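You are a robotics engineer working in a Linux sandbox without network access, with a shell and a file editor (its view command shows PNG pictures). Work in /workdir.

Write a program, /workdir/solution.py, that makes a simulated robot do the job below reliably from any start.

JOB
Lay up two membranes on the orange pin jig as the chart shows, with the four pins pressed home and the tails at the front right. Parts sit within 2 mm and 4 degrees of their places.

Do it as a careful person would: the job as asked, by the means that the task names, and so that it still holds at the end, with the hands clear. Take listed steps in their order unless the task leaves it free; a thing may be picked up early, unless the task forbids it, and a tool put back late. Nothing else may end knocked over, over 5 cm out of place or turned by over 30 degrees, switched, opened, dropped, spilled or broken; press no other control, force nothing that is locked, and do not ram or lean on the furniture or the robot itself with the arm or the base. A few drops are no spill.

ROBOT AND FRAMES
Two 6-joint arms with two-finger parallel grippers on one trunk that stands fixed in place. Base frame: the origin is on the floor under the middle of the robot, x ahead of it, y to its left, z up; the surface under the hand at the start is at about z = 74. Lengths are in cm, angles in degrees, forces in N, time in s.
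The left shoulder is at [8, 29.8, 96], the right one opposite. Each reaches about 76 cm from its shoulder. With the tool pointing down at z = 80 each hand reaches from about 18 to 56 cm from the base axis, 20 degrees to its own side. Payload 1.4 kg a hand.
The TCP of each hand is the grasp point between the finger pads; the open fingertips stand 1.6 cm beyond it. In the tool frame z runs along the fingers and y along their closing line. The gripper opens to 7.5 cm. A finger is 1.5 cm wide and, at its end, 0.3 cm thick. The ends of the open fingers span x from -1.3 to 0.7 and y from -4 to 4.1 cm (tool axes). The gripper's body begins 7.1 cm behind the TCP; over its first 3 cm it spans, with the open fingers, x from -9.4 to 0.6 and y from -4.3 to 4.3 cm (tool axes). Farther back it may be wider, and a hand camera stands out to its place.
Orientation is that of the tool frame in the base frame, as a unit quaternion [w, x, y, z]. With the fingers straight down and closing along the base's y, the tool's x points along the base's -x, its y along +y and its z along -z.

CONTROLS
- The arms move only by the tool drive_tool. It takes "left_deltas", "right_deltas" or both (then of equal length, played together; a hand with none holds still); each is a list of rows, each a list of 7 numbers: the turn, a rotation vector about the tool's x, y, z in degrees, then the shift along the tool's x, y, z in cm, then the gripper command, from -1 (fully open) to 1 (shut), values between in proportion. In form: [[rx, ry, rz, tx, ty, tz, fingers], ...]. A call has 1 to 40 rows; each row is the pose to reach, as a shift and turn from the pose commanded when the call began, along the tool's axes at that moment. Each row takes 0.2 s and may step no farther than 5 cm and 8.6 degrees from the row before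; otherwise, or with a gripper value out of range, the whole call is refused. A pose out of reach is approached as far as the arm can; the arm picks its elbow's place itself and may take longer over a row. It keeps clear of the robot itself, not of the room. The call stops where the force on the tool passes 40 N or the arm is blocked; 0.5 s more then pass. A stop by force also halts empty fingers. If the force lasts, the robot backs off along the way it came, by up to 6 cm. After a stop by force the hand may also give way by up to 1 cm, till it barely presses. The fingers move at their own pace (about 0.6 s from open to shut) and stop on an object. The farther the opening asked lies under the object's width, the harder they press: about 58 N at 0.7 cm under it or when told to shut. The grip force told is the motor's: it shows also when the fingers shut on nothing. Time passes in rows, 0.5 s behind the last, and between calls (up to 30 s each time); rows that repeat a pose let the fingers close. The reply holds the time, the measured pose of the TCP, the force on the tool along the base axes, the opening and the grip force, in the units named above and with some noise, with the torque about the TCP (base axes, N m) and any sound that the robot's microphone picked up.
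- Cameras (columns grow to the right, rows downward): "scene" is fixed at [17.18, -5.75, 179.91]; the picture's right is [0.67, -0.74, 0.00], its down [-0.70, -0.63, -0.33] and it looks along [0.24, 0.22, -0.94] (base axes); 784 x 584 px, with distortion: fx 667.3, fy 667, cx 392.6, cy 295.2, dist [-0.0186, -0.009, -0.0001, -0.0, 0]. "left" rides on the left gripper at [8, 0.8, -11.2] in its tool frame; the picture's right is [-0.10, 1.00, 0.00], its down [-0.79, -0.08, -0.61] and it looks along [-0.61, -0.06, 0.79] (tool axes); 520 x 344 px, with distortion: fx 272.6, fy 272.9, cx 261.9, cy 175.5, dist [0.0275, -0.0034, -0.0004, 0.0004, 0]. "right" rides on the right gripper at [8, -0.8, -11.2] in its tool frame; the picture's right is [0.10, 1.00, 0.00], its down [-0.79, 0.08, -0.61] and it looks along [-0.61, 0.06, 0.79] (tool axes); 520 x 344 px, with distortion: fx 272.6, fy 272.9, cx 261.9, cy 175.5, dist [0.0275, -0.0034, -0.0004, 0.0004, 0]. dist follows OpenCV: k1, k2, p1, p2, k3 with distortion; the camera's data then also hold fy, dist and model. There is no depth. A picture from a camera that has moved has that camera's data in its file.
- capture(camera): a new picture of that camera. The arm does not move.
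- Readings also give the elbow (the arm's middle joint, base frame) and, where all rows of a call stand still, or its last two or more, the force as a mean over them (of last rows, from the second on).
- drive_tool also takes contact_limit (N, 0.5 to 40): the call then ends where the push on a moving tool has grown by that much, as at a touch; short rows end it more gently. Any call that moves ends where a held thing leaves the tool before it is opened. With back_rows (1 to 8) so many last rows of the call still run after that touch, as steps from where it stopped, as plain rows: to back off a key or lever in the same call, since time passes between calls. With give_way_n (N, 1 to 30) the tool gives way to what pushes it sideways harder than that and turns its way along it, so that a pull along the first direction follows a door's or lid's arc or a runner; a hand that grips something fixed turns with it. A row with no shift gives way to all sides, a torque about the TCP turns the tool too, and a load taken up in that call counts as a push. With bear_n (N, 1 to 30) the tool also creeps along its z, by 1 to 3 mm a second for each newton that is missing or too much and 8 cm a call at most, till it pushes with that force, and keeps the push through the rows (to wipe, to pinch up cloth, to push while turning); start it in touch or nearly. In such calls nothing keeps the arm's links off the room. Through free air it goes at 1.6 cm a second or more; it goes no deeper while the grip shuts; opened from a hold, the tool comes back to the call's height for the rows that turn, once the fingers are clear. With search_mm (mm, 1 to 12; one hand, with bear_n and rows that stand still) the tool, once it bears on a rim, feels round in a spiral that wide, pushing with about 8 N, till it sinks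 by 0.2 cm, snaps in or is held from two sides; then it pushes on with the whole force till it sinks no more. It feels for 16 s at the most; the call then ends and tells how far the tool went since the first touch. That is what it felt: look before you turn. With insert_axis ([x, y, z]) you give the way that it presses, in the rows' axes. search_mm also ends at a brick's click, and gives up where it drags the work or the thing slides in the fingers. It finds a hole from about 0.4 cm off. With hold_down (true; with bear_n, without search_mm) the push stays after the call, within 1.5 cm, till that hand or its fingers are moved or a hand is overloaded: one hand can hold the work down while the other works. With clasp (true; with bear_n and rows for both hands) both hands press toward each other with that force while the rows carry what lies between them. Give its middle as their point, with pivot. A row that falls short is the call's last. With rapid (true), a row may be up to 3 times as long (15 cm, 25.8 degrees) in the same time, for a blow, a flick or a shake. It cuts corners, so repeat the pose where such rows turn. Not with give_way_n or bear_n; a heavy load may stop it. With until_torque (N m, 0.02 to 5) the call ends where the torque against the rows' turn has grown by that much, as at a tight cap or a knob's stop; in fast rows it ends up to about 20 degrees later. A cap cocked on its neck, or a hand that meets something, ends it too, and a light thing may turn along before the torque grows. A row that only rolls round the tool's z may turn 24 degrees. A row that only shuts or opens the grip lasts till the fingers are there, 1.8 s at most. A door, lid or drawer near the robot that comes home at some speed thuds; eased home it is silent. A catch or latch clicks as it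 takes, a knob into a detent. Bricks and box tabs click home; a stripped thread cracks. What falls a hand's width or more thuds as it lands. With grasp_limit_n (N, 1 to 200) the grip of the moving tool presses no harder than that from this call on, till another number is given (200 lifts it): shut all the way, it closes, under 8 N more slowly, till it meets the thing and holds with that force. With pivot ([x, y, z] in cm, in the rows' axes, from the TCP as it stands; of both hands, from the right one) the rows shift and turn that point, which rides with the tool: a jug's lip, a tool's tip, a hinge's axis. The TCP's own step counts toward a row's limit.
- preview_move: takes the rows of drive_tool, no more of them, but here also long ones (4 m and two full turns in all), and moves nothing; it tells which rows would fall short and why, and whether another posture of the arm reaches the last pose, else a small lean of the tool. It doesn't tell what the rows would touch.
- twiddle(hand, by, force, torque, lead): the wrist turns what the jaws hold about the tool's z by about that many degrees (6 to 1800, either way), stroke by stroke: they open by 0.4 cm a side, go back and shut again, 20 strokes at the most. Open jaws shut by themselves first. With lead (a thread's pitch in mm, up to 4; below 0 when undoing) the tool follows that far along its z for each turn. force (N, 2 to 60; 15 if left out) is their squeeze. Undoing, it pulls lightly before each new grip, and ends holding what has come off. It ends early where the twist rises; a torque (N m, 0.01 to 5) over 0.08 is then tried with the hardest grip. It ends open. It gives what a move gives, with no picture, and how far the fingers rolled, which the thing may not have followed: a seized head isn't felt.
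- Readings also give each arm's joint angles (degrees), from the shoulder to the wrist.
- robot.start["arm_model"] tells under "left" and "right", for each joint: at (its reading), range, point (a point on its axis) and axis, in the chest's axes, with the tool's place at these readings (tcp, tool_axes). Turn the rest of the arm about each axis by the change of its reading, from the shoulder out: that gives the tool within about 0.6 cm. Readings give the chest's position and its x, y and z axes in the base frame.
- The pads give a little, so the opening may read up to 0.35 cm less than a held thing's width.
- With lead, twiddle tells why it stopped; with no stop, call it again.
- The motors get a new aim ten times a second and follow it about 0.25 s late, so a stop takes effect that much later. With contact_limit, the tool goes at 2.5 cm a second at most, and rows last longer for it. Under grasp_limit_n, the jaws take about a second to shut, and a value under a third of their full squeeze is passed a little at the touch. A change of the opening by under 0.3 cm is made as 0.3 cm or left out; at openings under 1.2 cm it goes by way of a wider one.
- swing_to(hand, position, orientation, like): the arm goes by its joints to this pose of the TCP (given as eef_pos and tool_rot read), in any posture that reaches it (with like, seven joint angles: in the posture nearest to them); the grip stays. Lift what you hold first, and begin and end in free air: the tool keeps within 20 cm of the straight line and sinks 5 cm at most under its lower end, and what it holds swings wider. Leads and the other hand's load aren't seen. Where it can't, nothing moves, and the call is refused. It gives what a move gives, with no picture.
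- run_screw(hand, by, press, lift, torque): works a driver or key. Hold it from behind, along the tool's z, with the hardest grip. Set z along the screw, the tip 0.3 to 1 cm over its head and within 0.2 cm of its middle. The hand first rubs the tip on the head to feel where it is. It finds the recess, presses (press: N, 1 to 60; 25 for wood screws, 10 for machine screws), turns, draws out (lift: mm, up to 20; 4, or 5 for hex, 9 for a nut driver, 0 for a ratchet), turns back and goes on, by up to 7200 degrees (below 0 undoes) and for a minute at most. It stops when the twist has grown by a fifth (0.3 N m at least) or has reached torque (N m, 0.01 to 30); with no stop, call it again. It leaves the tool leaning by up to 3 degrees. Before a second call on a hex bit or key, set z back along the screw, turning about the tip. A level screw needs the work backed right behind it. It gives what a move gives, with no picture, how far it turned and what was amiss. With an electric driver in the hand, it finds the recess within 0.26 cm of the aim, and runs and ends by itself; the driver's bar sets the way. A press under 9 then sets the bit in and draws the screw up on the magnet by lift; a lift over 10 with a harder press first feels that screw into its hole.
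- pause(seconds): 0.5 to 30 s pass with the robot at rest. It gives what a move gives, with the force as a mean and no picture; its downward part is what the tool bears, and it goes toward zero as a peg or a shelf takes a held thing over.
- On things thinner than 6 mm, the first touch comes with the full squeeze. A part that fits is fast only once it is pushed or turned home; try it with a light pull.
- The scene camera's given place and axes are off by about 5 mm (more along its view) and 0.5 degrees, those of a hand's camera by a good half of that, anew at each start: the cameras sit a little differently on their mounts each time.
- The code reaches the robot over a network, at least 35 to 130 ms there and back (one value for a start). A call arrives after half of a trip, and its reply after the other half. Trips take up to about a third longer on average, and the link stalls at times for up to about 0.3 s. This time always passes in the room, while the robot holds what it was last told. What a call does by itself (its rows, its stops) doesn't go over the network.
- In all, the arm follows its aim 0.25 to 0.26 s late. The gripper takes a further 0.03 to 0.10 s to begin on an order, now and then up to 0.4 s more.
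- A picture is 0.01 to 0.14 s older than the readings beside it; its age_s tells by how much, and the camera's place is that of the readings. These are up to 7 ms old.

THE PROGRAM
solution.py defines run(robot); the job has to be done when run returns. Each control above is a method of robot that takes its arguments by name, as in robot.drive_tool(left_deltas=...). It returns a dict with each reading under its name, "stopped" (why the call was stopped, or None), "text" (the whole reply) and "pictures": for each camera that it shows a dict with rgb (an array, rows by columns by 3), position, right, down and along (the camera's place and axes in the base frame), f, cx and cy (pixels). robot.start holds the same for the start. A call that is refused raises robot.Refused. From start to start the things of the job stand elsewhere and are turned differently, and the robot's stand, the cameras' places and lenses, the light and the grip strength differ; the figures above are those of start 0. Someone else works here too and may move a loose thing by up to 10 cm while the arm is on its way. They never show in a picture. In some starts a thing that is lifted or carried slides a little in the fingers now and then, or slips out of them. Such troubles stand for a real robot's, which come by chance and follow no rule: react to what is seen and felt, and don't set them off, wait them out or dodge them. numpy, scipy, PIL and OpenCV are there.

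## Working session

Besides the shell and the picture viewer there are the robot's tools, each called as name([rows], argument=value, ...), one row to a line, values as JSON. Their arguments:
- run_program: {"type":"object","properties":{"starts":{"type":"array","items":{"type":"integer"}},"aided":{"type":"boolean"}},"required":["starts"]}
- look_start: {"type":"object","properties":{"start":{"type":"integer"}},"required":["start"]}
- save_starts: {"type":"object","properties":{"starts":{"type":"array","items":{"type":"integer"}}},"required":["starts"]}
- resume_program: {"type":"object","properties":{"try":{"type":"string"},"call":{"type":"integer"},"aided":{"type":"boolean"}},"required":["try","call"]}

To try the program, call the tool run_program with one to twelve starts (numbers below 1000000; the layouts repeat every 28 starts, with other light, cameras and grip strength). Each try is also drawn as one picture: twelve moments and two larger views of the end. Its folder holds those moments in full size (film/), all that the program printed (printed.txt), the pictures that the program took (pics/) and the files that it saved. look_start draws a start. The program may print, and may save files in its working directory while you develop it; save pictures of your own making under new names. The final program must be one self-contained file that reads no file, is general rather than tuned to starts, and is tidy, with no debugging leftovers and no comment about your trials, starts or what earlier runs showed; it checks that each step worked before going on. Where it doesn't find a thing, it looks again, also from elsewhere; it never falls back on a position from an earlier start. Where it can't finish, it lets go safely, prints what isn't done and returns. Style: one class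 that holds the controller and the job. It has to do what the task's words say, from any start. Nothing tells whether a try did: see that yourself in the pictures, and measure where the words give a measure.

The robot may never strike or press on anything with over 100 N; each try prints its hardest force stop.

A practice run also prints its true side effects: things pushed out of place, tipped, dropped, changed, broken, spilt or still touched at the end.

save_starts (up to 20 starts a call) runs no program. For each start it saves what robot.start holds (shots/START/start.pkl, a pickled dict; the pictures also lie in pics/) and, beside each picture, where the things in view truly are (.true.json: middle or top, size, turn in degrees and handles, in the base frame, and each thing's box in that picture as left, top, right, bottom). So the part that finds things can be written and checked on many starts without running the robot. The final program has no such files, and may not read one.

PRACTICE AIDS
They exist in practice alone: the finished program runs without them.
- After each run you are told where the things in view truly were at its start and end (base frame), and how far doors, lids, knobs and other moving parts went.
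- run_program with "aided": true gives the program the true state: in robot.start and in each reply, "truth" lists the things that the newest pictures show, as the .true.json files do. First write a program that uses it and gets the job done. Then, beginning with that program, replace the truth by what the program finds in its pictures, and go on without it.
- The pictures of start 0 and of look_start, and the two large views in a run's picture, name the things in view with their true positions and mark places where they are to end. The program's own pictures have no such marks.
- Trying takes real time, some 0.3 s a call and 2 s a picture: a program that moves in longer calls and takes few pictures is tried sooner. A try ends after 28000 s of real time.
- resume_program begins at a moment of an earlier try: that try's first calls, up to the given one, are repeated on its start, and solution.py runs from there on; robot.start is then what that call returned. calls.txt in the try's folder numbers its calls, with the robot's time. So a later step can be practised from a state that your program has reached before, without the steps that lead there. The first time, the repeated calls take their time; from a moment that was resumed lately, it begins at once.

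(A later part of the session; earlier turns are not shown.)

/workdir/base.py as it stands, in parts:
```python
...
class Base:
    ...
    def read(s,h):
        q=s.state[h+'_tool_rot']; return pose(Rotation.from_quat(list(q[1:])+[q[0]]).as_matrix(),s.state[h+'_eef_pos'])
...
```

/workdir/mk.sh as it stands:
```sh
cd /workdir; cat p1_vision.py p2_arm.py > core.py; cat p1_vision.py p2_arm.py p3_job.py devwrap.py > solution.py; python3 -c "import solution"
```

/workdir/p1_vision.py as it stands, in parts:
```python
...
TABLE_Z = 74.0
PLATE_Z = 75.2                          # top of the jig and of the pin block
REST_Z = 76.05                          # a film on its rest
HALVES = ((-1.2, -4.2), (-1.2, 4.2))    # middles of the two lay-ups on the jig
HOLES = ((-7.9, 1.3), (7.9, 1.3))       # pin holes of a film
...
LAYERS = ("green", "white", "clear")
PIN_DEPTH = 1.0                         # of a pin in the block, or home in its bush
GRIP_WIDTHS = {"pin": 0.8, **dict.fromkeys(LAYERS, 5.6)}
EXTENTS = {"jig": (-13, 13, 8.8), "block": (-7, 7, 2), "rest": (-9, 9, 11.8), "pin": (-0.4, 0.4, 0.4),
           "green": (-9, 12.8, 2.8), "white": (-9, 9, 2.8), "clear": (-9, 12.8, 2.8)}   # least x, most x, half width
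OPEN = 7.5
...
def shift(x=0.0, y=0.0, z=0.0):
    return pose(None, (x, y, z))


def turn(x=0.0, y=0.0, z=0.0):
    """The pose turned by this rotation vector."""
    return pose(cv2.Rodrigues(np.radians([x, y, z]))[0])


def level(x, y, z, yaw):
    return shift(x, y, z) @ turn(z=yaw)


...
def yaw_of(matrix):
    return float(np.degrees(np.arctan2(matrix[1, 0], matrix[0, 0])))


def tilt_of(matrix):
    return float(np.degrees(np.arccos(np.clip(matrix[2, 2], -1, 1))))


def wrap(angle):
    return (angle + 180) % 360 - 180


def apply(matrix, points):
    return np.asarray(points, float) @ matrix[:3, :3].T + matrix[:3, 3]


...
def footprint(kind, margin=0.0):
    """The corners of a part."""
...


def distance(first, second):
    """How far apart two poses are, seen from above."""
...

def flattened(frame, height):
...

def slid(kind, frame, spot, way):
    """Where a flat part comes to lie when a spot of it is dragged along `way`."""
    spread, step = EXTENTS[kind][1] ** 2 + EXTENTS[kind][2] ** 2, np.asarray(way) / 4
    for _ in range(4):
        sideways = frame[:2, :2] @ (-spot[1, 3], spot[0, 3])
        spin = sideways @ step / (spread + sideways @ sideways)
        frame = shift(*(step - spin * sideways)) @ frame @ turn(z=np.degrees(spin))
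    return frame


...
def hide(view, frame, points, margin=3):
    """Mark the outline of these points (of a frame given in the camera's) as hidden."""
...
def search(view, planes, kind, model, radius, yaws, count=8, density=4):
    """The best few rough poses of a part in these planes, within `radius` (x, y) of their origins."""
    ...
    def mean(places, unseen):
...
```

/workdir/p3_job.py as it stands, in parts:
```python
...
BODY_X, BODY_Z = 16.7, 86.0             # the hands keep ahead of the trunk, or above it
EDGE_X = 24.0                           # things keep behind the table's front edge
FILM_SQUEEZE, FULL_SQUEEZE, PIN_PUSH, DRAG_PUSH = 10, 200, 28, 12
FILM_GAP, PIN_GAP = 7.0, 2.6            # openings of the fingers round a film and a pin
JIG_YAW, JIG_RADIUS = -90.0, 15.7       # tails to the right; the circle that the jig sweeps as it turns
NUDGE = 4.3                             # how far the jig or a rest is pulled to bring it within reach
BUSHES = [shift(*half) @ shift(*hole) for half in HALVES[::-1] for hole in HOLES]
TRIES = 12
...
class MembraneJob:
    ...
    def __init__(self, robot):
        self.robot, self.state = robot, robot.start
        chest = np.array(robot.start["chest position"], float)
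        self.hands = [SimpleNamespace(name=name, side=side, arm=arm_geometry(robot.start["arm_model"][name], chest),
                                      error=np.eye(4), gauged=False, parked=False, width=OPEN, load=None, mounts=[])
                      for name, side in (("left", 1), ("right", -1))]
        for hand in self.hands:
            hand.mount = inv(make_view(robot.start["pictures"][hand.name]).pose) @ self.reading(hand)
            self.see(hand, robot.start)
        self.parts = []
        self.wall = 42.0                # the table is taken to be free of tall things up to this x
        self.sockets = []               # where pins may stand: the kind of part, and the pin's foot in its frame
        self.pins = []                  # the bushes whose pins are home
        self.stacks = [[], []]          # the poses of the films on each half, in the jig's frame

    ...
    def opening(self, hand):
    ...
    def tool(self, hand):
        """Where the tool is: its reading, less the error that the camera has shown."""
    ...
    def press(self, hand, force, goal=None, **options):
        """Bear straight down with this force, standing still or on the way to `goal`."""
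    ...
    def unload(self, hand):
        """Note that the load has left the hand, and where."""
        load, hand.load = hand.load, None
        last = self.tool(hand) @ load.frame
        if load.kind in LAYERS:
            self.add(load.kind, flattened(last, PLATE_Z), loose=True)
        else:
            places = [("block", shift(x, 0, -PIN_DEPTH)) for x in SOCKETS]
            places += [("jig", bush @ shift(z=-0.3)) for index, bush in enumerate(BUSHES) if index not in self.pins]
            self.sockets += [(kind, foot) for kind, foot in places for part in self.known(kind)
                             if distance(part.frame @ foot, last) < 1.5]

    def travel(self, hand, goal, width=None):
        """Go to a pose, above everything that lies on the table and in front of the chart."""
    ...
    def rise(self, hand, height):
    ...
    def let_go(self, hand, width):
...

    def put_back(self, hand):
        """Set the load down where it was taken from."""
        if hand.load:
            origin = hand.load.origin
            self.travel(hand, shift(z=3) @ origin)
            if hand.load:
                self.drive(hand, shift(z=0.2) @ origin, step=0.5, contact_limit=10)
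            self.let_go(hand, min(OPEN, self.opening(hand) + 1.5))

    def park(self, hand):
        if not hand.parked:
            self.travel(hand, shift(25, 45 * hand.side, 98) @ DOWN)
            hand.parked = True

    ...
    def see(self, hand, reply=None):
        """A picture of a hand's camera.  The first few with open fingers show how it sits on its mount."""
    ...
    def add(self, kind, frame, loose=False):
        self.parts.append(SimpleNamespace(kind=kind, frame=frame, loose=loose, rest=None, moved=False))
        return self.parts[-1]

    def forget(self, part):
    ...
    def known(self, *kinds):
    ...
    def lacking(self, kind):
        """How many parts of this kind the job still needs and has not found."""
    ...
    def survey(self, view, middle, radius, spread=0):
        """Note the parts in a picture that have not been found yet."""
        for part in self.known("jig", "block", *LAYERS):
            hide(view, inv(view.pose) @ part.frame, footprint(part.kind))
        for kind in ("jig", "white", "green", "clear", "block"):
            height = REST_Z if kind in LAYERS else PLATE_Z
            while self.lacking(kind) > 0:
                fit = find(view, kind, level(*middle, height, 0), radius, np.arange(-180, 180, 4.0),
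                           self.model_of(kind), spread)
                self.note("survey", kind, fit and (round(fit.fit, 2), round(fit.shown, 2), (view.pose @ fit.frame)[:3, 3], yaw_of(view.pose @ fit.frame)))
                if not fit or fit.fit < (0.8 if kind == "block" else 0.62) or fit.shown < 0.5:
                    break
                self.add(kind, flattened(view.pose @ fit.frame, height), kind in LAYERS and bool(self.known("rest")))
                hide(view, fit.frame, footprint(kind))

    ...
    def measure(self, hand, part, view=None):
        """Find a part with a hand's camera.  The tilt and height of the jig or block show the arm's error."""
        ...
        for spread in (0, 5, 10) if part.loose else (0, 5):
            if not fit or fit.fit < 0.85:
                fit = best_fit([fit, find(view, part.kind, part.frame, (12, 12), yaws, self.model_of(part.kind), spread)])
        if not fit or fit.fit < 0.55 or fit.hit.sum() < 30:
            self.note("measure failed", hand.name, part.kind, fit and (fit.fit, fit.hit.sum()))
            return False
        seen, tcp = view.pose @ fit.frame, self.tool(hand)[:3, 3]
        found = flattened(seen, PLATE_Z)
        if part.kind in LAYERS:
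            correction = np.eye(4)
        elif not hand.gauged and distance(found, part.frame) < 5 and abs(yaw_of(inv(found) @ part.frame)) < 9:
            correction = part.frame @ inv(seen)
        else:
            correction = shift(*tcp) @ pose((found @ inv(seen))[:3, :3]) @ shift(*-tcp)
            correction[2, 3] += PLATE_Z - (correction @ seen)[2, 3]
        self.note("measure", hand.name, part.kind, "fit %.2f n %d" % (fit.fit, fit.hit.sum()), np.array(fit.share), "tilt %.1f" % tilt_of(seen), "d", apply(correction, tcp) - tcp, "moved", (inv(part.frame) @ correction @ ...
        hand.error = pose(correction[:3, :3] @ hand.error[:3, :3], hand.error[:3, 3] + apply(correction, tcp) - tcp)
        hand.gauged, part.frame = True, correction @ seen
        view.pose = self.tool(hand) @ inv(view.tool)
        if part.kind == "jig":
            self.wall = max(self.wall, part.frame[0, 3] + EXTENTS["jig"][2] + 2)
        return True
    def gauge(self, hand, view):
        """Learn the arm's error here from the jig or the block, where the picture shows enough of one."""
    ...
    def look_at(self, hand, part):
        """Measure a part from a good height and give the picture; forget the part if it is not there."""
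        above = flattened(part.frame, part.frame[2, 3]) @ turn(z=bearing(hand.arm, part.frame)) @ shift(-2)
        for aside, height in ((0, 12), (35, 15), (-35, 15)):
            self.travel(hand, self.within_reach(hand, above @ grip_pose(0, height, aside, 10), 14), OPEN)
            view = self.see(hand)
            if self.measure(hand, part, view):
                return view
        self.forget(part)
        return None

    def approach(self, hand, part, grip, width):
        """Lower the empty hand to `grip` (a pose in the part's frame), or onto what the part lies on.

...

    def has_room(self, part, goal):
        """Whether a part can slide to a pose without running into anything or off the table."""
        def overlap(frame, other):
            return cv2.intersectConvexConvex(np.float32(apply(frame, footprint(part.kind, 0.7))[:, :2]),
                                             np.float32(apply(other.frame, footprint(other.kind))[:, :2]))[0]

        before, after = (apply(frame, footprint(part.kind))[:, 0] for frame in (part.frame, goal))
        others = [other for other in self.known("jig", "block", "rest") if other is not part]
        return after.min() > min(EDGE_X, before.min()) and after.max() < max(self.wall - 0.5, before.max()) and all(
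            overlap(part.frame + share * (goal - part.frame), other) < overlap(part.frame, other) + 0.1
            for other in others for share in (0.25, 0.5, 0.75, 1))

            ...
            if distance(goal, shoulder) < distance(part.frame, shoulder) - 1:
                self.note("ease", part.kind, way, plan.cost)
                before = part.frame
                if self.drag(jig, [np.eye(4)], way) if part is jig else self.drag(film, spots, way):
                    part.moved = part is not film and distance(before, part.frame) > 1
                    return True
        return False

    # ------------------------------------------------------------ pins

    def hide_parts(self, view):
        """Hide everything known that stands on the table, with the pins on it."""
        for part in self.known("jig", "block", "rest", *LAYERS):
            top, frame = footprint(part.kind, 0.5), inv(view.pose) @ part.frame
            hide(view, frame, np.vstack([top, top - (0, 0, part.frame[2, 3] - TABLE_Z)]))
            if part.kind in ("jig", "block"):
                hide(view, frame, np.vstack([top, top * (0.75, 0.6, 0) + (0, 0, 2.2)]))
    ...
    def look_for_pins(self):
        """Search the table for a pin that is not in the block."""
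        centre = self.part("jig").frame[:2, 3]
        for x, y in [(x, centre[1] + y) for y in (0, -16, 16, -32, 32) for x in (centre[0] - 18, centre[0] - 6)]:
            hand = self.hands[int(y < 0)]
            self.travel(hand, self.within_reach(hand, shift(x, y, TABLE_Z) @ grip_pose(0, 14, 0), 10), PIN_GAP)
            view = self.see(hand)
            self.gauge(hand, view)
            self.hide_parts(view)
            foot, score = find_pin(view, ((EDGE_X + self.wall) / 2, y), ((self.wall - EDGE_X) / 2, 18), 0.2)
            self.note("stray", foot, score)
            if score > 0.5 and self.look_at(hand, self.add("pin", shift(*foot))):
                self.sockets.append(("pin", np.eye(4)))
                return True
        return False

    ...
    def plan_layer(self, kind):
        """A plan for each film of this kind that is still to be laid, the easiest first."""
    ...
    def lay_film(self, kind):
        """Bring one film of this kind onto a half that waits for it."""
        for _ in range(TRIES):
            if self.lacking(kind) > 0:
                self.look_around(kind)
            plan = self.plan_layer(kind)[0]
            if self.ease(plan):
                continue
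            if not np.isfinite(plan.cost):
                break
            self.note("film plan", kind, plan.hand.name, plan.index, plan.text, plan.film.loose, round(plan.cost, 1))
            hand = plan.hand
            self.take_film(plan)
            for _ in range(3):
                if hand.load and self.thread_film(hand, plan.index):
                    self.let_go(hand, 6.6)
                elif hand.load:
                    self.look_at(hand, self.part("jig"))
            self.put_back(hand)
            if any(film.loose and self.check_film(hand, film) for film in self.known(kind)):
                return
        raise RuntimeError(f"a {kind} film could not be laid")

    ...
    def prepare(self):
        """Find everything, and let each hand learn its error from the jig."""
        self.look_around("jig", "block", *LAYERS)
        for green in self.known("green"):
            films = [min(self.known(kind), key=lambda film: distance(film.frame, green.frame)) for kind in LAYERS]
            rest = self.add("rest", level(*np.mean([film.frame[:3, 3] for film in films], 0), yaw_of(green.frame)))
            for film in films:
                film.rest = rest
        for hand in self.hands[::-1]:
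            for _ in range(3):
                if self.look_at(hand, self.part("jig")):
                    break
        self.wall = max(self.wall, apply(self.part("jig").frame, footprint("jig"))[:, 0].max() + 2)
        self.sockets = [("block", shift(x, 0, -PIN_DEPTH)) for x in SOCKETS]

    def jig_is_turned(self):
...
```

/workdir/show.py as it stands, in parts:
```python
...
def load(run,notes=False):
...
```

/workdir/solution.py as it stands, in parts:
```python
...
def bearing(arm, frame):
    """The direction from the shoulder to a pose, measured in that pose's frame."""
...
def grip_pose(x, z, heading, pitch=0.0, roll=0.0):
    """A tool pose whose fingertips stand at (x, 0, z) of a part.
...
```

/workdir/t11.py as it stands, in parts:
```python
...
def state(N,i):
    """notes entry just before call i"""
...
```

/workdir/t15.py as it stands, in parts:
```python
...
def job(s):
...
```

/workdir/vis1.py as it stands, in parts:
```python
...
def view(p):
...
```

View /workdir/pics/a.png

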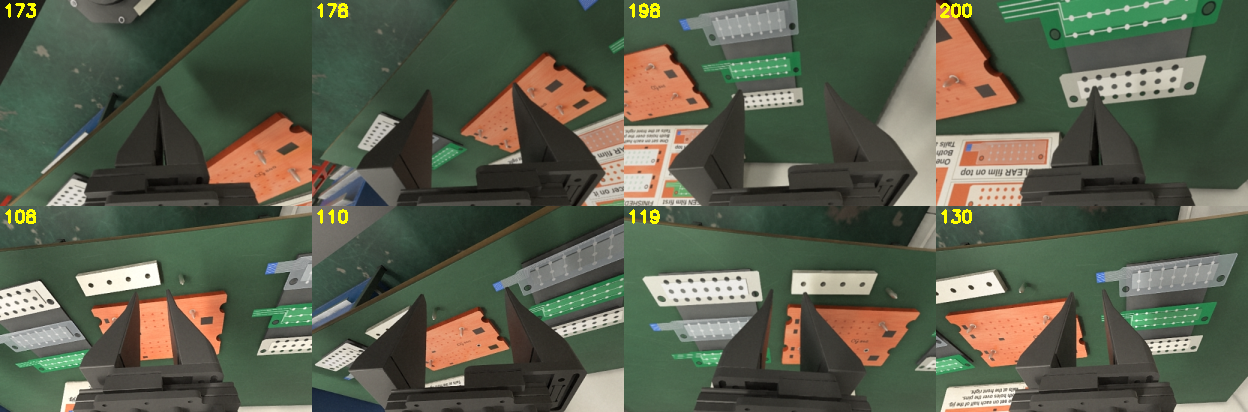

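```bash
cd /workdir && python3 - <<'E'
import re,glob,numpy as np
R=[]
for f in glob.glob('runs/02[345]_start*/out.txt'):
    if f.startswith('runs/025_start2/'): continue
    for l in open(f):
        m=re.search(r'measure \w+ (jig|block) fit ([\d.]+) n (\d+).*tilt ([\d.]+) d \[(.*?)\]',l)
        if m: R.append((m[1]=='jig',float(m[2]),int(m[3]),float(m[4]),abs(float(m[5].split()[2]))))
R=np.array(R)
for j in (1,0):
  for lo,hi in((.55,.7),(.7,.8),(.8,.9),(.9,1.01)):
    a=R[(R[:,0]==j)&(R[:,1]>=lo)&(R[:,1]<hi)]
    if len(a): print(j,lo,len(a),np.percentile(a[:,3],[50,95,100]),np.percentile(a[:,4],[50,95,100]))
s=open('p3_job.py').read()
a=s.index("    def has_room(");b=s.index("    # ------------------------------------------------------------ pins")
s=s[:a]+'''    def overlap(self, part, frame):
        """The area that a part at this pose, with a margin, shares with the other things that stand on the table."""
        corners = np.float32(apply(frame, footprint(part.kind, 0.7))[:, :2])
        return sum(cv2.intersectConvexConvex(corners, np.float32(apply(other.frame, footprint(other.kind))[:, :2]))[0]
                   for other in self.known("jig", "block", "rest") if other is not part)

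    def has_room(self, part, goal):
        """Whether a part can slide to a pose without running into anything or off the table."""
        before, after = (apply(frame, footprint(part.kind))[:, 0].max() for frame in (part.frame, goal))
        return goal[0, 3] > self.front + 4 and after < max(self.wall - 0.5, before) and all(
            self.overlap(part, part.frame + share * (goal - part.frame)) < self.overlap(part, part.frame) + 0.1
            for share in (0.25, 0.5, 0.75, 1))

    def stroke(self, part, spots, way, force=None):
        """Lower the shut fingertips to one of these spots of a part and move them along `way`.

        With a `force` they bear down meanwhile.  False if no hand can reach so far."""
        choices = []
        for hand, spot, heading, pitch in itertools.product(self.hands, spots, (0, 90, 180, 270), (0, 15, 30)):
            grip = spot @ grip_pose(0, 0, heading, pitch)
            strain = max(self.strain(hand, [shift(*move, height) @ part.frame @ grip for height in (0, 3)], 0)
                         for move in ((0, 0), way))
            aside = abs(wrap(heading - bearing(hand.arm, part.frame @ spot)))
            choices.append((strain + pitch / 15 + aside / 60 + hand.parked, hand, grip))
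        cost, hand, grip = min(choices, key=lambda choice: choice[0])
        if cost > 6:
            return False
        self.note("stroke", part.kind, hand.name, grip[:3, 3], way, "%.1f" % cost)
        if self.approach(hand, part, grip, 0):
            start = part.frame
            if force:
                self.press(hand, force, wait=5)
                self.press(hand, force, shift(*way) @ self.tool(hand))
            else:
                self.drive(hand, shift(*way) @ part.frame @ grip, step=0.6)
            self.note("  force", self.state[hand.name + "_force"])
            self.drive(hand, shift(*(-0.5 * way / norm(way)), 4) @ self.tool(hand), step=1.0)
            self.measure(hand, part)
            move = flattened(part.frame, 0) @ inv(flattened(start, 0))
            self.note("pull", (part.frame - start)[:3, 3], "%.1f" % yaw_of(move))
            (part.rest or part).moved += distance(part.frame, start)
            for other in self.parts if part.rest else ():
                if other is part.rest or (other.rest is part.rest and other is not part):
                    other.frame = move @ other.frame
        return True

    def push_jig(self, goal):
        """Push the jig by its edges to a pose, each time with the stroke that brings it nearest."""
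        def cost(frame):
            gap = distance(frame, goal)
            return max(0, abs(yaw_of(inv(frame) @ goal)) - 3) + gap + 0.2 * gap ** 2

        # Each edge spot has its x toward the jig.
        spots = [turn(z=angle) @ shift(-depth, share * (width - 2.3)) for share in (-1, 0, 1)
                 for angle, depth, width in ((0, 13, 8.8), (90, 8.8, 13), (180, 13, 8.8), (270, 8.8, 13))]
        fingers = SimpleNamespace(kind="pin")
        for _ in range(3 * TRIES):
            jig, strokes = self.part("jig"), []
            before = cost(jig.frame)
            self.note("haul", (goal - jig.frame)[:2, 3], "%.0f" % yaw_of(inv(jig.frame) @ goal))
            for index, spot in enumerate(spots):
                start = jig.frame @ spot @ shift(-1.9)
                for angle, length in itertools.product((-25, 0, 25), (1, 2, 3, 5, 7, 10)):
                    way = length * (start @ turn(z=angle))[:2, 0]
                    frame = pushed_jig(jig.frame, spot, way)
                    if (cost(frame) < before - 1.5 and start[0, 3] < self.wall and not self.overlap(fingers, start)
                            and self.has_room(jig, frame)):
                        strokes.append((cost(frame), index, way + 1.2 * start[:2, 0]))
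            used = next((index for _, index, way in sorted(strokes, key=lambda stroke: stroke[0])
                         if self.stroke(jig, [spots[index] @ shift(-1.9, 0, -0.7)], way)), None)
            if used is None:
                return
            if abs(cost(jig.frame) - before) < 0.4:
                del spots[used]

    def move_block(self, part, place, goal):
        """Lift the block from `place` on a part (the jig or itself) and set it down at `goal`."""
        grips = [grip_pose(0, -0.7, heading, pitch) for pitch in (0, 15, -15) for heading in (0, 180)]
        hand, grip = min(itertools.product(self.hands, grips), key=lambda choice: choice[0].parked + sum(
            self.strain(choice[0], [frame @ choice[1]], OPEN) for frame in (part.frame @ place, goal)))
        if not self.approach(hand, part, place @ grip, OPEN):
            return False
        self.parts = [other for other in self.parts if other.kind != "block"]
        hand.load = SimpleNamespace(kind="block", frame=inv(grip), origin=goal @ grip)
        self.drive(hand, width=0, wait=3, grasp_limit_n=FULL_SQUEEZE)
        return self.put_down(hand)

    def turn_jig(self):
        """Turn the jig round till its tails' end lies to the right.  The block, which is in the way, rides on it."""
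        jig_home, block_home = self.part("jig").frame, self.part("block").frame
        seat = self.part("jig").frame @ shift(HALVES[0][0], HOLES[0][1], PLATE_Z - TABLE_Z)
        seat = min(seat, seat @ turn(z=180), key=lambda frame: abs(yaw_of(inv(frame) @ block_home)))
        if not any(self.move_block(self.part("block"), np.eye(4), seat) for _ in range(3)):
            return
        seat = inv(self.part("jig").frame) @ seat
        self.push_jig(level(min(jig_home[0, 3], self.wall - JIG_RADIUS - 1.5), *jig_home[1:3, 3], JIG_YAW))
        self.push_jig(level(*jig_home[:3, 3], yaw_of(self.part("jig").frame)))
        seat = min(seat, seat @ turn(z=180), key=lambda frame: abs(yaw_of(inv(self.part("jig").frame @ frame) @ block_home)))
        if any(self.move_block(self.part("jig"), seat, block_home) for _ in range(2)):
            self.add("block", block_home)

    def ease(self, plan):
        """Slide a film that is hard to bring, or else the jig, a little toward the nearer arm; False if neither helps."""
        film, jig = plan.film, self.part("jig")
        shoulder = min((shift(*hand.arm.base) for hand in self.hands), key=lambda base: distance(base, film.frame))
        spots = [shift(x) for x in (0, -6, 6)]
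        if film.rest:
            spots = [shift(0, (inv(film.frame) @ film.rest.frame)[1, 3] + y, -1.3) for y in (-4.5, 4.5)]
        for part, limit in ((film.rest or film, 5), (jig, 10)):
            length = NUDGE - part.moved * (part is not film)
            if plan.cost < limit or length < 1.5 or (part is not jig and distance(film.frame, shoulder) < 50):
                continue
            goals = [shift(*(length * turn(z=angle)[:2, 0])) @ part.frame for angle in range(0, 360, 15)]
            goal = min((goal for goal in goals if self.has_room(part, goal)), default=part.frame,
                       key=lambda goal: distance(goal, shoulder))
            if distance(goal, shoulder) > distance(part.frame, shoulder) - length / 3:
                continue
            self.note("ease", part.kind, (goal - part.frame)[:2, 3], plan.cost)
            if part is jig:
                self.push_jig(goal)
                jig.moved = NUDGE
                return True
            if self.stroke(film, spots, (goal - part.frame)[:2, 3] * (1 + 0.7 / length), DRAG_PUSH):
                return True
        return False

'''+s[b:]
s=s.replace("EDGE_X = 24.0                           # things keep behind the table's front edge\n","")
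s=s.replace("= 10, 200, 28, 12","= 10, 200, 28, 18")
s=s.replace("rest=None, moved=False","rest=None, moved=0.0")
s=s.replace('''        self.wall = 42.0                # the table is taken to be free of tall things up to this x
''','''        self.front, self.wall = 30.0, 42.0      # between these x there is table, with nothing tall on it
''')
s=s.replace("((EDGE_X + self.wall) / 2, y), ((self.wall - EDGE_X) / 2, 18)","((self.front + self.wall) / 2, y), ((self.wall - self.front) / 2, 18)")
s=s.replace('''        self.wall = max(self.wall, apply(self.part("jig").frame, footprint("jig"))[:, 0].max() + 2)
''','''        self.wall = max(self.wall, apply(self.part("jig").frame, footprint("jig"))[:, 0].max() + 2)
        self.front = min(apply(part.frame, footprint(part.kind))[:, 0].min() for part in self.known("block", "rest"))
''')
a=s.index("    def put_back(");b=s.index("    def park(")
s=s[:a]+'''    def put_down(self, hand):
        """Set the load down at its resting place; False if it left the hand before."""
        if hand.load:
            self.rise(hand, 1)
        if hand.load:
            self.travel(hand, shift(z=2.5) @ hand.load.origin)
        if hand.load:
            self.gauge(hand, self.see(hand))
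            self.drive(hand, shift(z=0.1) @ hand.load.origin, step=0.5, wait=1)
        if not hand.load:
            return False
        self.let_go(hand, min(OPEN, self.opening(hand) + 1.5))
        return True

'''+s[b:]
s=s.replace("self.put_back(","self.put_down(")
s=s.replace('''        else:
            places = [("block"''','''        elif load.kind == "pin":
            places = [("block"''')
s=s.replace('''            hide(view, inv(view.pose) @ part.frame, footprint(part.kind))
        for kind in ("jig", "white"''','''            hide(view, inv(view.pose) @ part.frame, footprint(part.kind, 1))
        for kind in ("jig", "white"''')
s=s.replace("if not fit or fit.fit < (0.8 if kind == \"block\" else 0.62) or fit.shown < 0.5:","if not fit or (min(fit.fit, fit.shown) < 0.8 if kind == \"block\" else fit.fit < 0.62 or fit.shown < 0.5):")
s=s.replace('''            if self.ease(plan):
                continue
''','''            for _ in range(4):
                if self.ease(plan) and self.lacking(kind) <= 0:
                    plan = self.plan_layer(kind)[0]
''')
open('p3_job.py','w').write(s)
s=open('p1_vision.py').read()
s=s.replace('GRIP_WIDTHS = {"pin": 0.8, **','GRIP_WIDTHS = {"pin": 0.8, "block": 4.0, **')
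s=s.replace('''def slid(kind, frame, spot, way):
    """Where a flat part comes to lie when a spot of it is dragged along `way`."""
    spread, step = EXTENTS[kind][1] ** 2 + EXTENTS[kind][2] ** 2, np.asarray(way) / 4
''','''def pushed_jig(frame, spot, way):
    """Where the jig comes to lie when a spot of it is pushed along `way`."""
    step = way / 4
''').replace("(spread + sideways @ sideways)","((0.9 * JIG_RADIUS) ** 2 + sideways @ sideways)")
s=s.replace("HALVES = (","JIG_YAW, JIG_RADIUS = -90.0, 15.7       # tails to the right; the circle that the jig sweeps as it turns\nHALVES = (")
open('p1_vision.py','w').write(s)
s=open('p3_job.py').read()
s=s.replace("JIG_YAW, JIG_RADIUS = -90.0, 15.7       # tails to the right; the circle that the jig sweeps as it turns\n","")
open('p3_job.py','w').write(s)
E
sh mk.sh; cat > t19.py <<'E'
from t15 import *
import solution as S
rng=np.random.default_rng(0)
def sim(s,c,slip):
    J=job(s); J.known('jig')[0].frame=J.known('jig')[0].frame@turn(z=180)
    for green in J.known("green"):
        films=[min(J.known(k),key=lambda f:distance(f.frame,green.frame)) for k in LAYERS]
        J.add("rest",level(*np.mean([f.frame[:3,3] for f in films],0),yaw_of(green.frame)))
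    st=SimpleNamespace(n=0,hands='',part=None,maxx=-9,minx=99)
    def approach(hand,part,grip,w):
        st.part,st.spot,st.grip=part,grip@shift(z=1.6),grip; st.n+=1; st.hands+=hand.name[0]
        for h in J.hands: h.parked=h is not hand
        return True
    def drive(hand,goal=None,step=0,**k):
        if step==.6:
            way=(goal-st.part.frame@st.grip)[:2,3]; way*=max(0,1-rng.uniform(.7,1.7)/norm(way))*(1-slip*rng.random()); S.JIG_RADIUS=15.7*c
            sp=shift(*np.clip(st.spot[:2,3],(-13,-8.8),(13,8.8)))
            st.part.frame=pushed_jig(st.part.frame,sp,way)@level(*rng.normal(0,.3,2),0,rng.normal(0,1.5)); S.JIG_RADIUS=15.7
            x=apply(st.part.frame,footprint(st.part.kind))[:,0]; st.maxx=max(st.maxx,x.max()-J.wall); st.minx=min(st.minx,x.min())
    def mb(*a): J.parts=[p for p in J.parts if p.kind!='block']; return True
    J.approach,J.drive,J.measure,J.move_block=approach,drive,lambda *a:True,mb
    h=[J.part(k).frame for k in('jig','block')]; t=time.time(); J.turn_jig()
    print(s,c,slip,st.n,st.hands,'jig',(J.part('jig').frame-h[0])[:2,3],'%.0f'%yaw_of(J.part('jig').frame),'wall %.1f minx %.1f %.0fs'%(st.maxx,st.minx,time.time()-t),flush=True)
for s in (25,2):
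    for c,slip in ((1,0),(1,0),(1,.2),(.6,0),(.7,.4),(1.2,.3)): sim(s,c,slip)
E
python3 t19.py
```

```text
1 0.55 14 [0.2  1.07 1.2 ] [0.125  0.1975 0.23  ]
1 0.7 16 [0.25  1.275 1.5  ] [0.125  0.4375 0.49  ]
1 0.8 68 [0.1   0.865 1.6  ] [0.07   0.1865 0.82  ]
1 0.9 1003 [0.1 1.2 8.1] [0.05  0.249 3.49 ]
0 0.8 1 [0.2 0.2 0.2] [0.08 0.08 0.08]
0 0.9 265 [0.4 1.3 2.6] [0.04  0.286 0.58 ]
25 1 0 11 llrllllllll jig [-0.65 -0.05] -90 wall -0.5 minx 21.9 1s
25 1 0 13 llllrllllllll jig [1.07 0.64] -85 wall -0.4 minx 20.5 1s
25 1 0.2 14 llrlllllllllll jig [-1.5 -0.1] -90 wall -2.3 minx 21.0 1s
25 0.6 0 9 llllrrrll jig [-0.75  0.02] -92 wall -0.1 minx 22.4 1s
25 0.7 0.4 12 llrrrrllrrll jig [-0.94  0.15] -94 wall -0.9 minx 21.4 1s
25 1.2 0.3 16 llrlllllllllllll jig [-0.83  0.4 ] -90 wall -2.0 minx 21.0 2s
2 1 0 7 lrlrlrr jig [-1.79  0.42] -162 wall 0.1 minx 29.8 2s
2 1 0 20 lrlrlllrrrllrrrrlrll jig [-0.12  0.13] -91 wall -0.5 minx 29.9 4s
2 1 0.2 21 lrlrlrrrrrrrrlrrlrllr jig [0.28 0.77] -93 wall -0.8 minx 29.8 3s
2 0.6 0 12 llrlrrrrrrll jig [ 0.19 -0.58] -95 wall -1.6 minx 31.5 2s
2 0.7 0.4 22 llllrrlrrrrrrrlrrrlrll jig [-0.89 -0.34] -89 wall -0.9 minx 31.9 5s
2 1.2 0.3 33 lrlrlrlrrrrrrrrrrrrlrrrrrrlrlrlll jig [-0.64 -0.41] -89 wall -0.4 minx 29.6 5s
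```

```bash
cd /workdir && python3 - <<'E'
s=open('p3_job.py').read()
s=s.replace('''        self.push_jig(level(min(jig_home[0, 3], self.wall - JIG_RADIUS - 1.5), *jig_home[1:3, 3], JIG_YAW))
        self.push_jig(level(*jig_home[:3, 3], yaw_of(self.part("jig").frame)))
''','''        room = min(self.wall - JIG_RADIUS - 1.5, self.front + JIG_RADIUS - 3)
        for x in (room, jig_home[0, 3]):
            self.push_jig(level(x, *jig_home[1:3, 3], JIG_YAW))
''')
s=s.replace('''        if part.kind in LAYERS:
            correction = np.eye(4)
''','''        if part.kind in LAYERS:
            correction = np.eye(4)
        elif tilt_of(seen) > 4 + 25 * (fit.fit - 0.6):
            self.note("measure failed by tilt", hand.name, part.kind, fit.fit, tilt_of(seen))
            return False
''')
s=s.replace('''        self.forget(part)
        return None
''','''        self.forget(part)
        if part.kind == "jig":
            hand.error, hand.gauged = np.eye(4), False
        return None
''')
open('p3_job.py','w').write(s)
s=open('t19.py').read()
s=s.replace("((1,0),(1,0),(1,.2),(.6,0),(.7,.4),(1.2,.3))","((1,0),(1,0),(1,0),(.9,.1),(1,.2),(.6,0),(.7,.4),(1.2,.3))")
open('t19.py','w').write(s)
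E
sh mk.sh; python3 t19.py
```

```text
25 1 0 11 llrllllllll jig [-0.65 -0.05] -90 wall -0.5 minx 21.9 1s
25 1 0 14 llllrlllllllll jig [0.63 0.18] -86 wall -0.4 minx 20.5 1s
25 1 0 11 lllllllllll jig [0.06 0.95] -92 wall -1.9 minx 21.2 1s
25 0.9 0.1 11 llrllllllll jig [-0.48  1.18] -92 wall -1.7 minx 22.7 1s
25 1 0.2 14 llrlllllllllll jig [0.73 0.66] -89 wall -1.6 minx 22.1 1s
25 0.6 0 10 llrlllllll jig [ 0.07 -0.37] -92 wall 0.4 minx 24.8 1s
25 0.7 0.4 12 llllllllllll jig [0.16 0.1 ] -90 wall -0.3 minx 23.6 1s
25 1.2 0.3 17 llrllllllllllllll jig [-0.63 -0.53] -92 wall -1.1 minx 22.3 1s
2 1 0 12 llrlrllrlllr jig [ 0.14 -0.58] -92 wall -4.0 minx 25.9 1s
2 1 0 12 llrlrlrlrrrr jig [0.57 0.56] -91 wall -3.9 minx 22.7 1s
2 1 0 11 llrlrllrllr jig [1.08 0.11] -91 wall -3.5 minx 25.6 1s
2 0.9 0.1 13 lllrlrrrrrrrr jig [0.21 1.04] -90 wall -3.9 minx 23.7 1s
2 1 0.2 15 lllllrrrrlllllr jig [-0.63  0.36] -89 wall -3.9 minx 24.4 1s
2 0.6 0 9 lllrlrrrr jig [-0.74  0.03] -87 wall -1.3 minx 26.0 1s
2 0.7 0.4 12 lllrrlrllrrr jig [-0.23 -0.77] -89 wall -1.9 minx 25.9 1s
2 1.2 0.3 14 llrlrllrrlllll jig [-0.58 -0.44] -93 wall -2.7 minx 24.8 1s
```

run_program(starts=[25,2,21], aided=true)

```text
start 25: the program ran to its end; ended at 722 s after 491 calls; force stops 0; side effects: none; picture: runs/026_start25/film.png
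truly, at the start (base frame, cm): pin jig middle [47.1, 5.0, 74.6], turned 92.0 degrees; clear keypad film middle [34.7, 33.6, 76.0], turned -89.0 degrees; green keypad film middle [43.7, 33.7, 76.0], turned -89.0 degrees; white spacer film middle [52.7, 35.7, 76.0], turned -89.0 degrees; white spacer film middle [35.6, -22.4, 76.0], turned -82.0 degrees; clear keypad film middle [44.8, -23.0, 76.0], turned -82.0 degrees; green keypad film middle [53.7, -21.7, 76.0], turned -82.0 degrees; register pin middle [34.0, 9.5, 75.5], turned -38.0 degrees; register pin middle [33.2, 0.4, 75.7], turned -86.0 degrees; register pin middle [33.4, -3.0, 75.7], turned -86.0 degrees; register pin middle [33.7, -6.4, 75.7], turned -86.0 degrees; pin block middle [33.3, -1.3, 74.6], turned -86.0 degrees; film rest middle [44.6, -21.1, 75.0], turned -82.0 degrees; film rest middle [43.7, 35.6, 75.0], turned -89.0 degrees
truly, at the end (base frame, cm): pin jig middle [46.3, 6.0, 74.6], turned -90.0 degrees; clear keypad film middle [50.6, 5.3, 75.4], turned -90.0 degrees; green keypad film middle [50.6, 5.3, 75.2], turned -90.0 degrees; white spacer film middle [50.6, 7.1, 75.3], turned -90.0 degrees; white spacer film middle [42.2, 7.2, 75.3], turned -91.0 degrees; clear keypad film middle [42.2, 5.4, 75.4], turned -90.0 degrees; green keypad film middle [42.2, 5.3, 75.2], turned -90.0 degrees; register pin middle [43.4, -0.7, 75.7], turned 152.0 degrees; register pin middle [51.8, -0.7, 75.7], turned 68.0 degrees; register pin middle [43.5, 15.1, 75.7], turned 106.0 degrees; register pin middle [51.9, 15.1, 75.7], turned 115.0 degrees; film rest middle [43.7, 35.6, 75.0], turned -89.0 degrees; film rest middle [44.6, -21.1, 75.0], turned -82.0 degrees

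start 2: the program ran to its end; ended at 1394 s after 790 calls; force stops 0; side effects: none; picture: runs/026_start2/film.png
truly, at the start (base frame, cm): pin jig middle [52.9, 2.2, 74.6], turned 103.0 degrees; clear keypad film middle [37.5, 29.6, 76.0], turned -83.0 degrees; green keypad film middle [46.4, 30.6, 76.0], turned -83.0 degrees; white spacer film middle [55.2, 33.6, 76.0], turned -83.0 degrees; white spacer film middle [33.4, -27.0, 76.0], turned -83.0 degrees; clear keypad film middle [42.6, -27.8, 76.0], turned -83.0 degrees; green keypad film middle [51.5, -26.7, 76.0], turned -83.0 degrees; register pin middle [32.2, 10.4, 75.7], turned -82.0 degrees; register pin middle [32.7, 7.1, 75.7], turned -82.0 degrees; register pin middle [33.2, 3.7, 75.7], turned -82.0 degrees; register pin middle [36.8, -9.1, 75.5], turned -173.0 degrees; pin block middle [32.9, 5.4, 74.6], turned -82.0 degrees; film rest middle [42.3, -25.9, 75.0], turned -83.0 degrees; film rest middle [46.2, 32.5, 75.0], turned -83.0 degrees
truly, at the end (base frame, cm): pin jig middle [48.3, 0.3, 74.6], turned -103.0 degrees; clear keypad film middle [37.5, 29.6, 76.0], turned -83.0 degrees; green keypad film middle [44.1, 0.6, 75.2], turned -103.0 degrees; white spacer film middle [55.2, 33.6, 76.0], turned -83.0 degrees; white spacer film middle [33.4, -27.0, 76.0], turned -83.0 degrees; clear keypad film middle [42.6, -27.8, 76.0], turned -83.0 degrees; green keypad film middle [51.5, -26.7, 76.0], turned -83.0 degrees; register pin middle [47.6, 9.9, 75.7], turned 81.0 degrees; register pin middle [52.1, -7.5, 75.7], turned 38.0 degrees; register pin middle [55.8, 7.9, 75.7], turned 93.0 degrees; register pin middle [43.9, -5.5, 75.7], turned 8.0 degrees; door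 lever middle [8.9, 72.2, 102.1], turned to -0.0 degrees (shut 0.0, open 40.0); film rest middle [46.2, 32.5, 75.0], turned -83.0 degrees; film rest middle [42.3, -25.9, 75.0], turned -83.0 degrees
truly, parts that move: door lever turns from 0 (shut) to 40 (open) degrees: -0 at the start, -0 to -0 on the way, -0 at the end
Not finished: could not find: jig

start 21: the program ran to its end; ended at 733 s after 565 calls; force stops 0; side effects: none; picture: runs/026_start21/film.png
truly, at the start (base frame, cm): pin jig middle [53.5, 19.0, 74.6], turned -90.0 degrees; clear keypad film middle [43.9, 47.8, 76.0], turned -73.0 degrees; green keypad film middle [52.6, 50.4, 76.0], turned -73.0 degrees; white spacer film middle [60.7, 54.8, 76.0], turned -73.0 degrees; white spacer film middle [48.7, -11.5, 76.0], turned -94.0 degrees; clear keypad film middle [57.5, -14.1, 76.0], turned -94.0 degrees; green keypad film middle [66.5, -14.8, 76.0], turned -94.0 degrees; register pin middle [38.1, 15.4, 75.7], turned -86.0 degrees; register pin middle [38.3, 12.0, 75.7], turned -86.0 degrees; register pin middle [38.5, 8.6, 75.7], turned -86.0 degrees; register pin middle [38.8, 5.2, 75.7], turned -86.0 degrees; pin block middle [38.4, 10.3, 74.6], turned -86.0 degrees; film rest middle [52.0, 52.2, 75.0], turned -73.0 degrees
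truly, at the end (base frame, cm): pin jig middle [51.8, 16.2, 74.6], turned -87.0 degrees; clear keypad film middle [40.9, 46.3, 76.0], turned -74.0 degrees; green keypad film middle [56.0, 15.7, 75.2], turned -87.0 degrees; white spacer film middle [58.0, 53.5, 76.0], turned -73.0 degrees; white spacer film middle [45.6, -13.3, 76.0], turned -93.0 degrees; clear keypad film middle [55.9, -15.8, 76.0], turned -94.0 degrees; green keypad film middle [69.5, -19.3, 74.3], turned -98.0 degrees; register pin middle [56.8, 25.6, 75.7], turned -92.0 degrees; register pin middle [57.5, 9.8, 75.7], turned -104.0 degrees; register pin middle [48.5, 25.2, 75.7], turned -82.0 degrees; register pin middle [49.2, 9.4, 75.7], turned -97.0 degrees; film rest middle [49.4, 50.9, 75.0], turned -73.0 degrees; pin block middle [38.3, 10.6, 74.6], turned -87.0 degrees
truly, parts that move: door lever turns from 0 (shut) to 40 (open) degrees: -0 at the start, -0 to -0 on the way, -0 at the end
Not finished: a green film could not be laid
```

```bash
cd /workdir && F='s/np.float64//g; s/np.int64//g; s/  */ /g'; echo == 25; grep -E " (haul|slipped|measure failed) " runs/026_start25/out.txt | sed "$F" | cut -c1-50 | paste - - - -; echo == 2; grep -E " (haul|slipped|measure failed|film plan|laid|survey) " runs/026_start2/out.txt | sed "$F" | awk 'NR>8' | cut -c1-62 | head -72 | paste - - - ; echo == 21; sed -n '/film plan/,$p' runs/026_start21/out.txt | grep -E " (ease|pull|slipped|measure failed|film plan|laid|empty|approached) |#" | sed "$F" | cut -c1-100 | head -44 | paste - -
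```

```text
== 25
157 haul [-5.78 0.3 ] 178	167 haul [-2.08 -0.18] 162	178 haul [2.06 1. ] 145	191 haul [ 0.55 -0.37] 138
202 haul [3.51 2.9 ] 120	214 haul [1.46 0.09] 114	230 haul [-0.66 -2.91] 98	241 haul [1.08 1.07] 80
252 haul [ 1.07 -1.04] 73	263 haul [0.73 1.72] 61	276 haul [ 2.47 -1.23] 44	287 haul [ 1.3 -0.38] 37
298 haul [ 4.1 -2.4] 20	309 haul [ 0.44 -1.18] 2	309 haul [ 6.33 -1.18] 2	319 haul [ 0.98 -1.18] -0
== 2
5 survey jig ((0.99), (0.79), array([53.32, 1.19, 75.73]), 99.	5 survey white ((0.37), (0.98), array([ 39.61, -19.35, 77.3 ])	5 survey clear ((0.56), (0.95), array([ 40.57, -21.98, 75.95])
7 survey white ((0.99), (0.81), array([57.07, 32.69, 77.71]), 	7 survey clear ((0.39), (0.95), array([67.78, 6.45, 77.12]), -	10 survey clear ((0.87), (0.83), array([ 40.75, -28.28, 75.53]
177 haul [-11.88 0.91] 172	192 haul [-7.21 0.29] 153	202 haul [-3.39 1.96] 138
213 haul [-0.48 4.92] 122	224 haul [0.88 1.63] 118	229 measure failed right jig ((0.5093333333333333), (191))
232 haul [1.12 3. ] 119	236 measure failed by tilt left jig 0.6376811594202898 12.1439	238 haul [0.56 2.93] 118
240 measure failed left jig None	242 haul [0.54 2.84] 118	247 measure failed right jig ((0.5176151761517616), (191))
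250 haul [1.12 3. ] 119	263 haul [-0.59 0.49] 114	275 haul [1.82 4.62] 99
289 haul [ 0.14 -0.95] 81	293 measure failed right jig ((1.0), (24))	295 haul [0.63 0.3 ] 81
305 haul [ 0.46 -3.65] 70	316 haul [0.62 0.26] 66	331 haul [ 1.12 -2.99] 50
342 haul [ 0.98 -1.15] 50	345 measure failed left jig ((1.0), (29))	347 haul [ 0.36 -1.63] 49
350 measure failed left jig ((1.0), (29))	352 haul [ 0.35 -1.69] 49	361 haul [ 0.69 -0.5 ] 49
372 haul [-2.33 -2.72] 40	383 haul [ 7.38 -5.97] 35	386 haul [0.72 0.11] 36
398 haul [-2.25 -3.81] 26	414 haul [ 8.25 -4.63] 24	419 haul [0.38 1.01] 24
422 haul [-0.92 -1.31] 24	435 haul [ 8.57 -4.18] 23	440 haul [0.73 1.56] 23
443 haul [-0.5 -0.77] 23	454 haul [ 8.6 -4.18] 23	458 haul [0.82 1.56] 23
461 haul [-0.47 -0.76] 23	473 haul [ 8.6 -4.15] 23	478 haul [0.75 1.59] 24
481 haul [-0.59 -0.78] 23	491 haul [20.19 -4.16] 23	495 measure failed left jig ((0.3225806451612903), (20))
497 haul [11.56 0.18] 23	504 measure failed right jig ((0.504424778761062), (114))	507 haul [11.78 -0.12] 23
513 measure failed right jig ((0.5148936170212766), (121))	516 haul [11.71 -0.11] 23	527 haul [5.05 2.12] 35
538 haul [3.79 0.95] 34	548 haul [ 2.56 -2.01] 27	560 haul [5.4 2. ] 18
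568 haul [11.97 -0.81] 17	571 haul [5.2 3.32] 18	575 haul [11.94 -0.8 ] 18
579 haul [5.25 3.22] 17	583 haul [11.81 -0.75] 18	587 haul [5.14 3.4 ] 18
592 haul [11.92 -0.86] 18	596 haul [5.21 3.27] 17	600 haul [11.85 -0.77] 18
603 haul [5.16 3.29] 18	609 haul [11.98 -0.85] 18	613 haul [5.24 3.35] 18
== 21
126 film plan green left 1 (0, 180, 0, 0) False 3.5	133 approached 2 -0.05 0.13 [ 0.44 0.05 -0.13] False [0.2, 0.9, 2.2]
255 film plan green left 1 (0, 180, 0, 0) True 3.4	261 approached 2 0.01 0.07 [ 0.19 -0.09 -0.16] False [-1.1, 0.0, 2.2]
276 laid green fit 0.94 [ 0.09 -0.17 -0.15] 	276 ease rest [-4.15 -1.11] inf
283 measure failed right green ((0.37349397590361444), (62))	286 ease rest [-4.15 -1.11] inf
297 approached 4 -0.21 0.19 [ 0.27 -0.42 0.03] False [5.3, 2.3, 0.3]	301 pull [-2.47 -0.56 -0.09] 1.1
301 ease rest [-1.71 -0.46] 15.019596175219725	306 measure failed right green ((0.3719512195121951), (61))
309 ease rest [-1.71 -0.46] 15.757285798143577	312 measure failed right green ((0.47317073170731705), (97))
315 film plan green right 0 (5, 180, 28, 10) False 15.7	326 approached 4 0.20 0.44 [ 0.71 1.09 -0.28] False [-10.1, -2.9, 5.4]
451 measure failed by tilt right jig 0.5833333333333334 4.426013585670914	457 ease green [-1.11 -4.15] 43.7143221554832
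466 approached 3 0.43 0.36 [ 0.76 -0.76 -0.1 ] True [-8.6, -1.9, 6.0]	470 pull [ 1.6 -3.89 0.35] -17.3
470 ease green [-1.11 -4.15] 29.044083025576462	477 ease green [-1.11 -4.15] 27.19934057669691
480 ease green [-1.11 -4.15] 29.500287913344508	486 film plan green right 0 (5, 180, 28, 5) True 27.2
493 ease green [-1.11 -4.15] 29.292916332288236	500 ease green [-1.11 -4.15] 27.065129051722963
503 ease green [-1.11 -4.15] inf	503 ease jig [-3.04 -3.04] inf
513 approached 3 -0.06 0.01 [-0.02 -0.05 0.17] False [-7.4, -0.2, 1.5]	516 pull [-1.29 -0.68 0. ] 4.1
523 approached 2 -0.01 0.18 [ 0.16 -0.62 -0.15] False [-0.7, 0.0, 2.1]	526 pull [-0.05 -0.21 0. ] 0.1
536 approached 3 0.00 0.20 [ 0.25 -0.24 0. ] False [-9.6, 0.6, 1.6]	539 pull [-1.89 -0.5 0. ] -2.1
547 approached 2 0.06 0.11 [-0.06 -0.22 0.29] False [-0.1, -0.7, 1.5]	550 pull [ 0.04 -0.58 0. ] 0.1
559 approached 3 0.02 0.18 [ 0.25 -0.24 0.34] False [5.1, 0.6, -0.7]	562 pull [ 0.07 -0.51 0. ] 0.1
562 ease green [-1.11 -4.15] inf	
```

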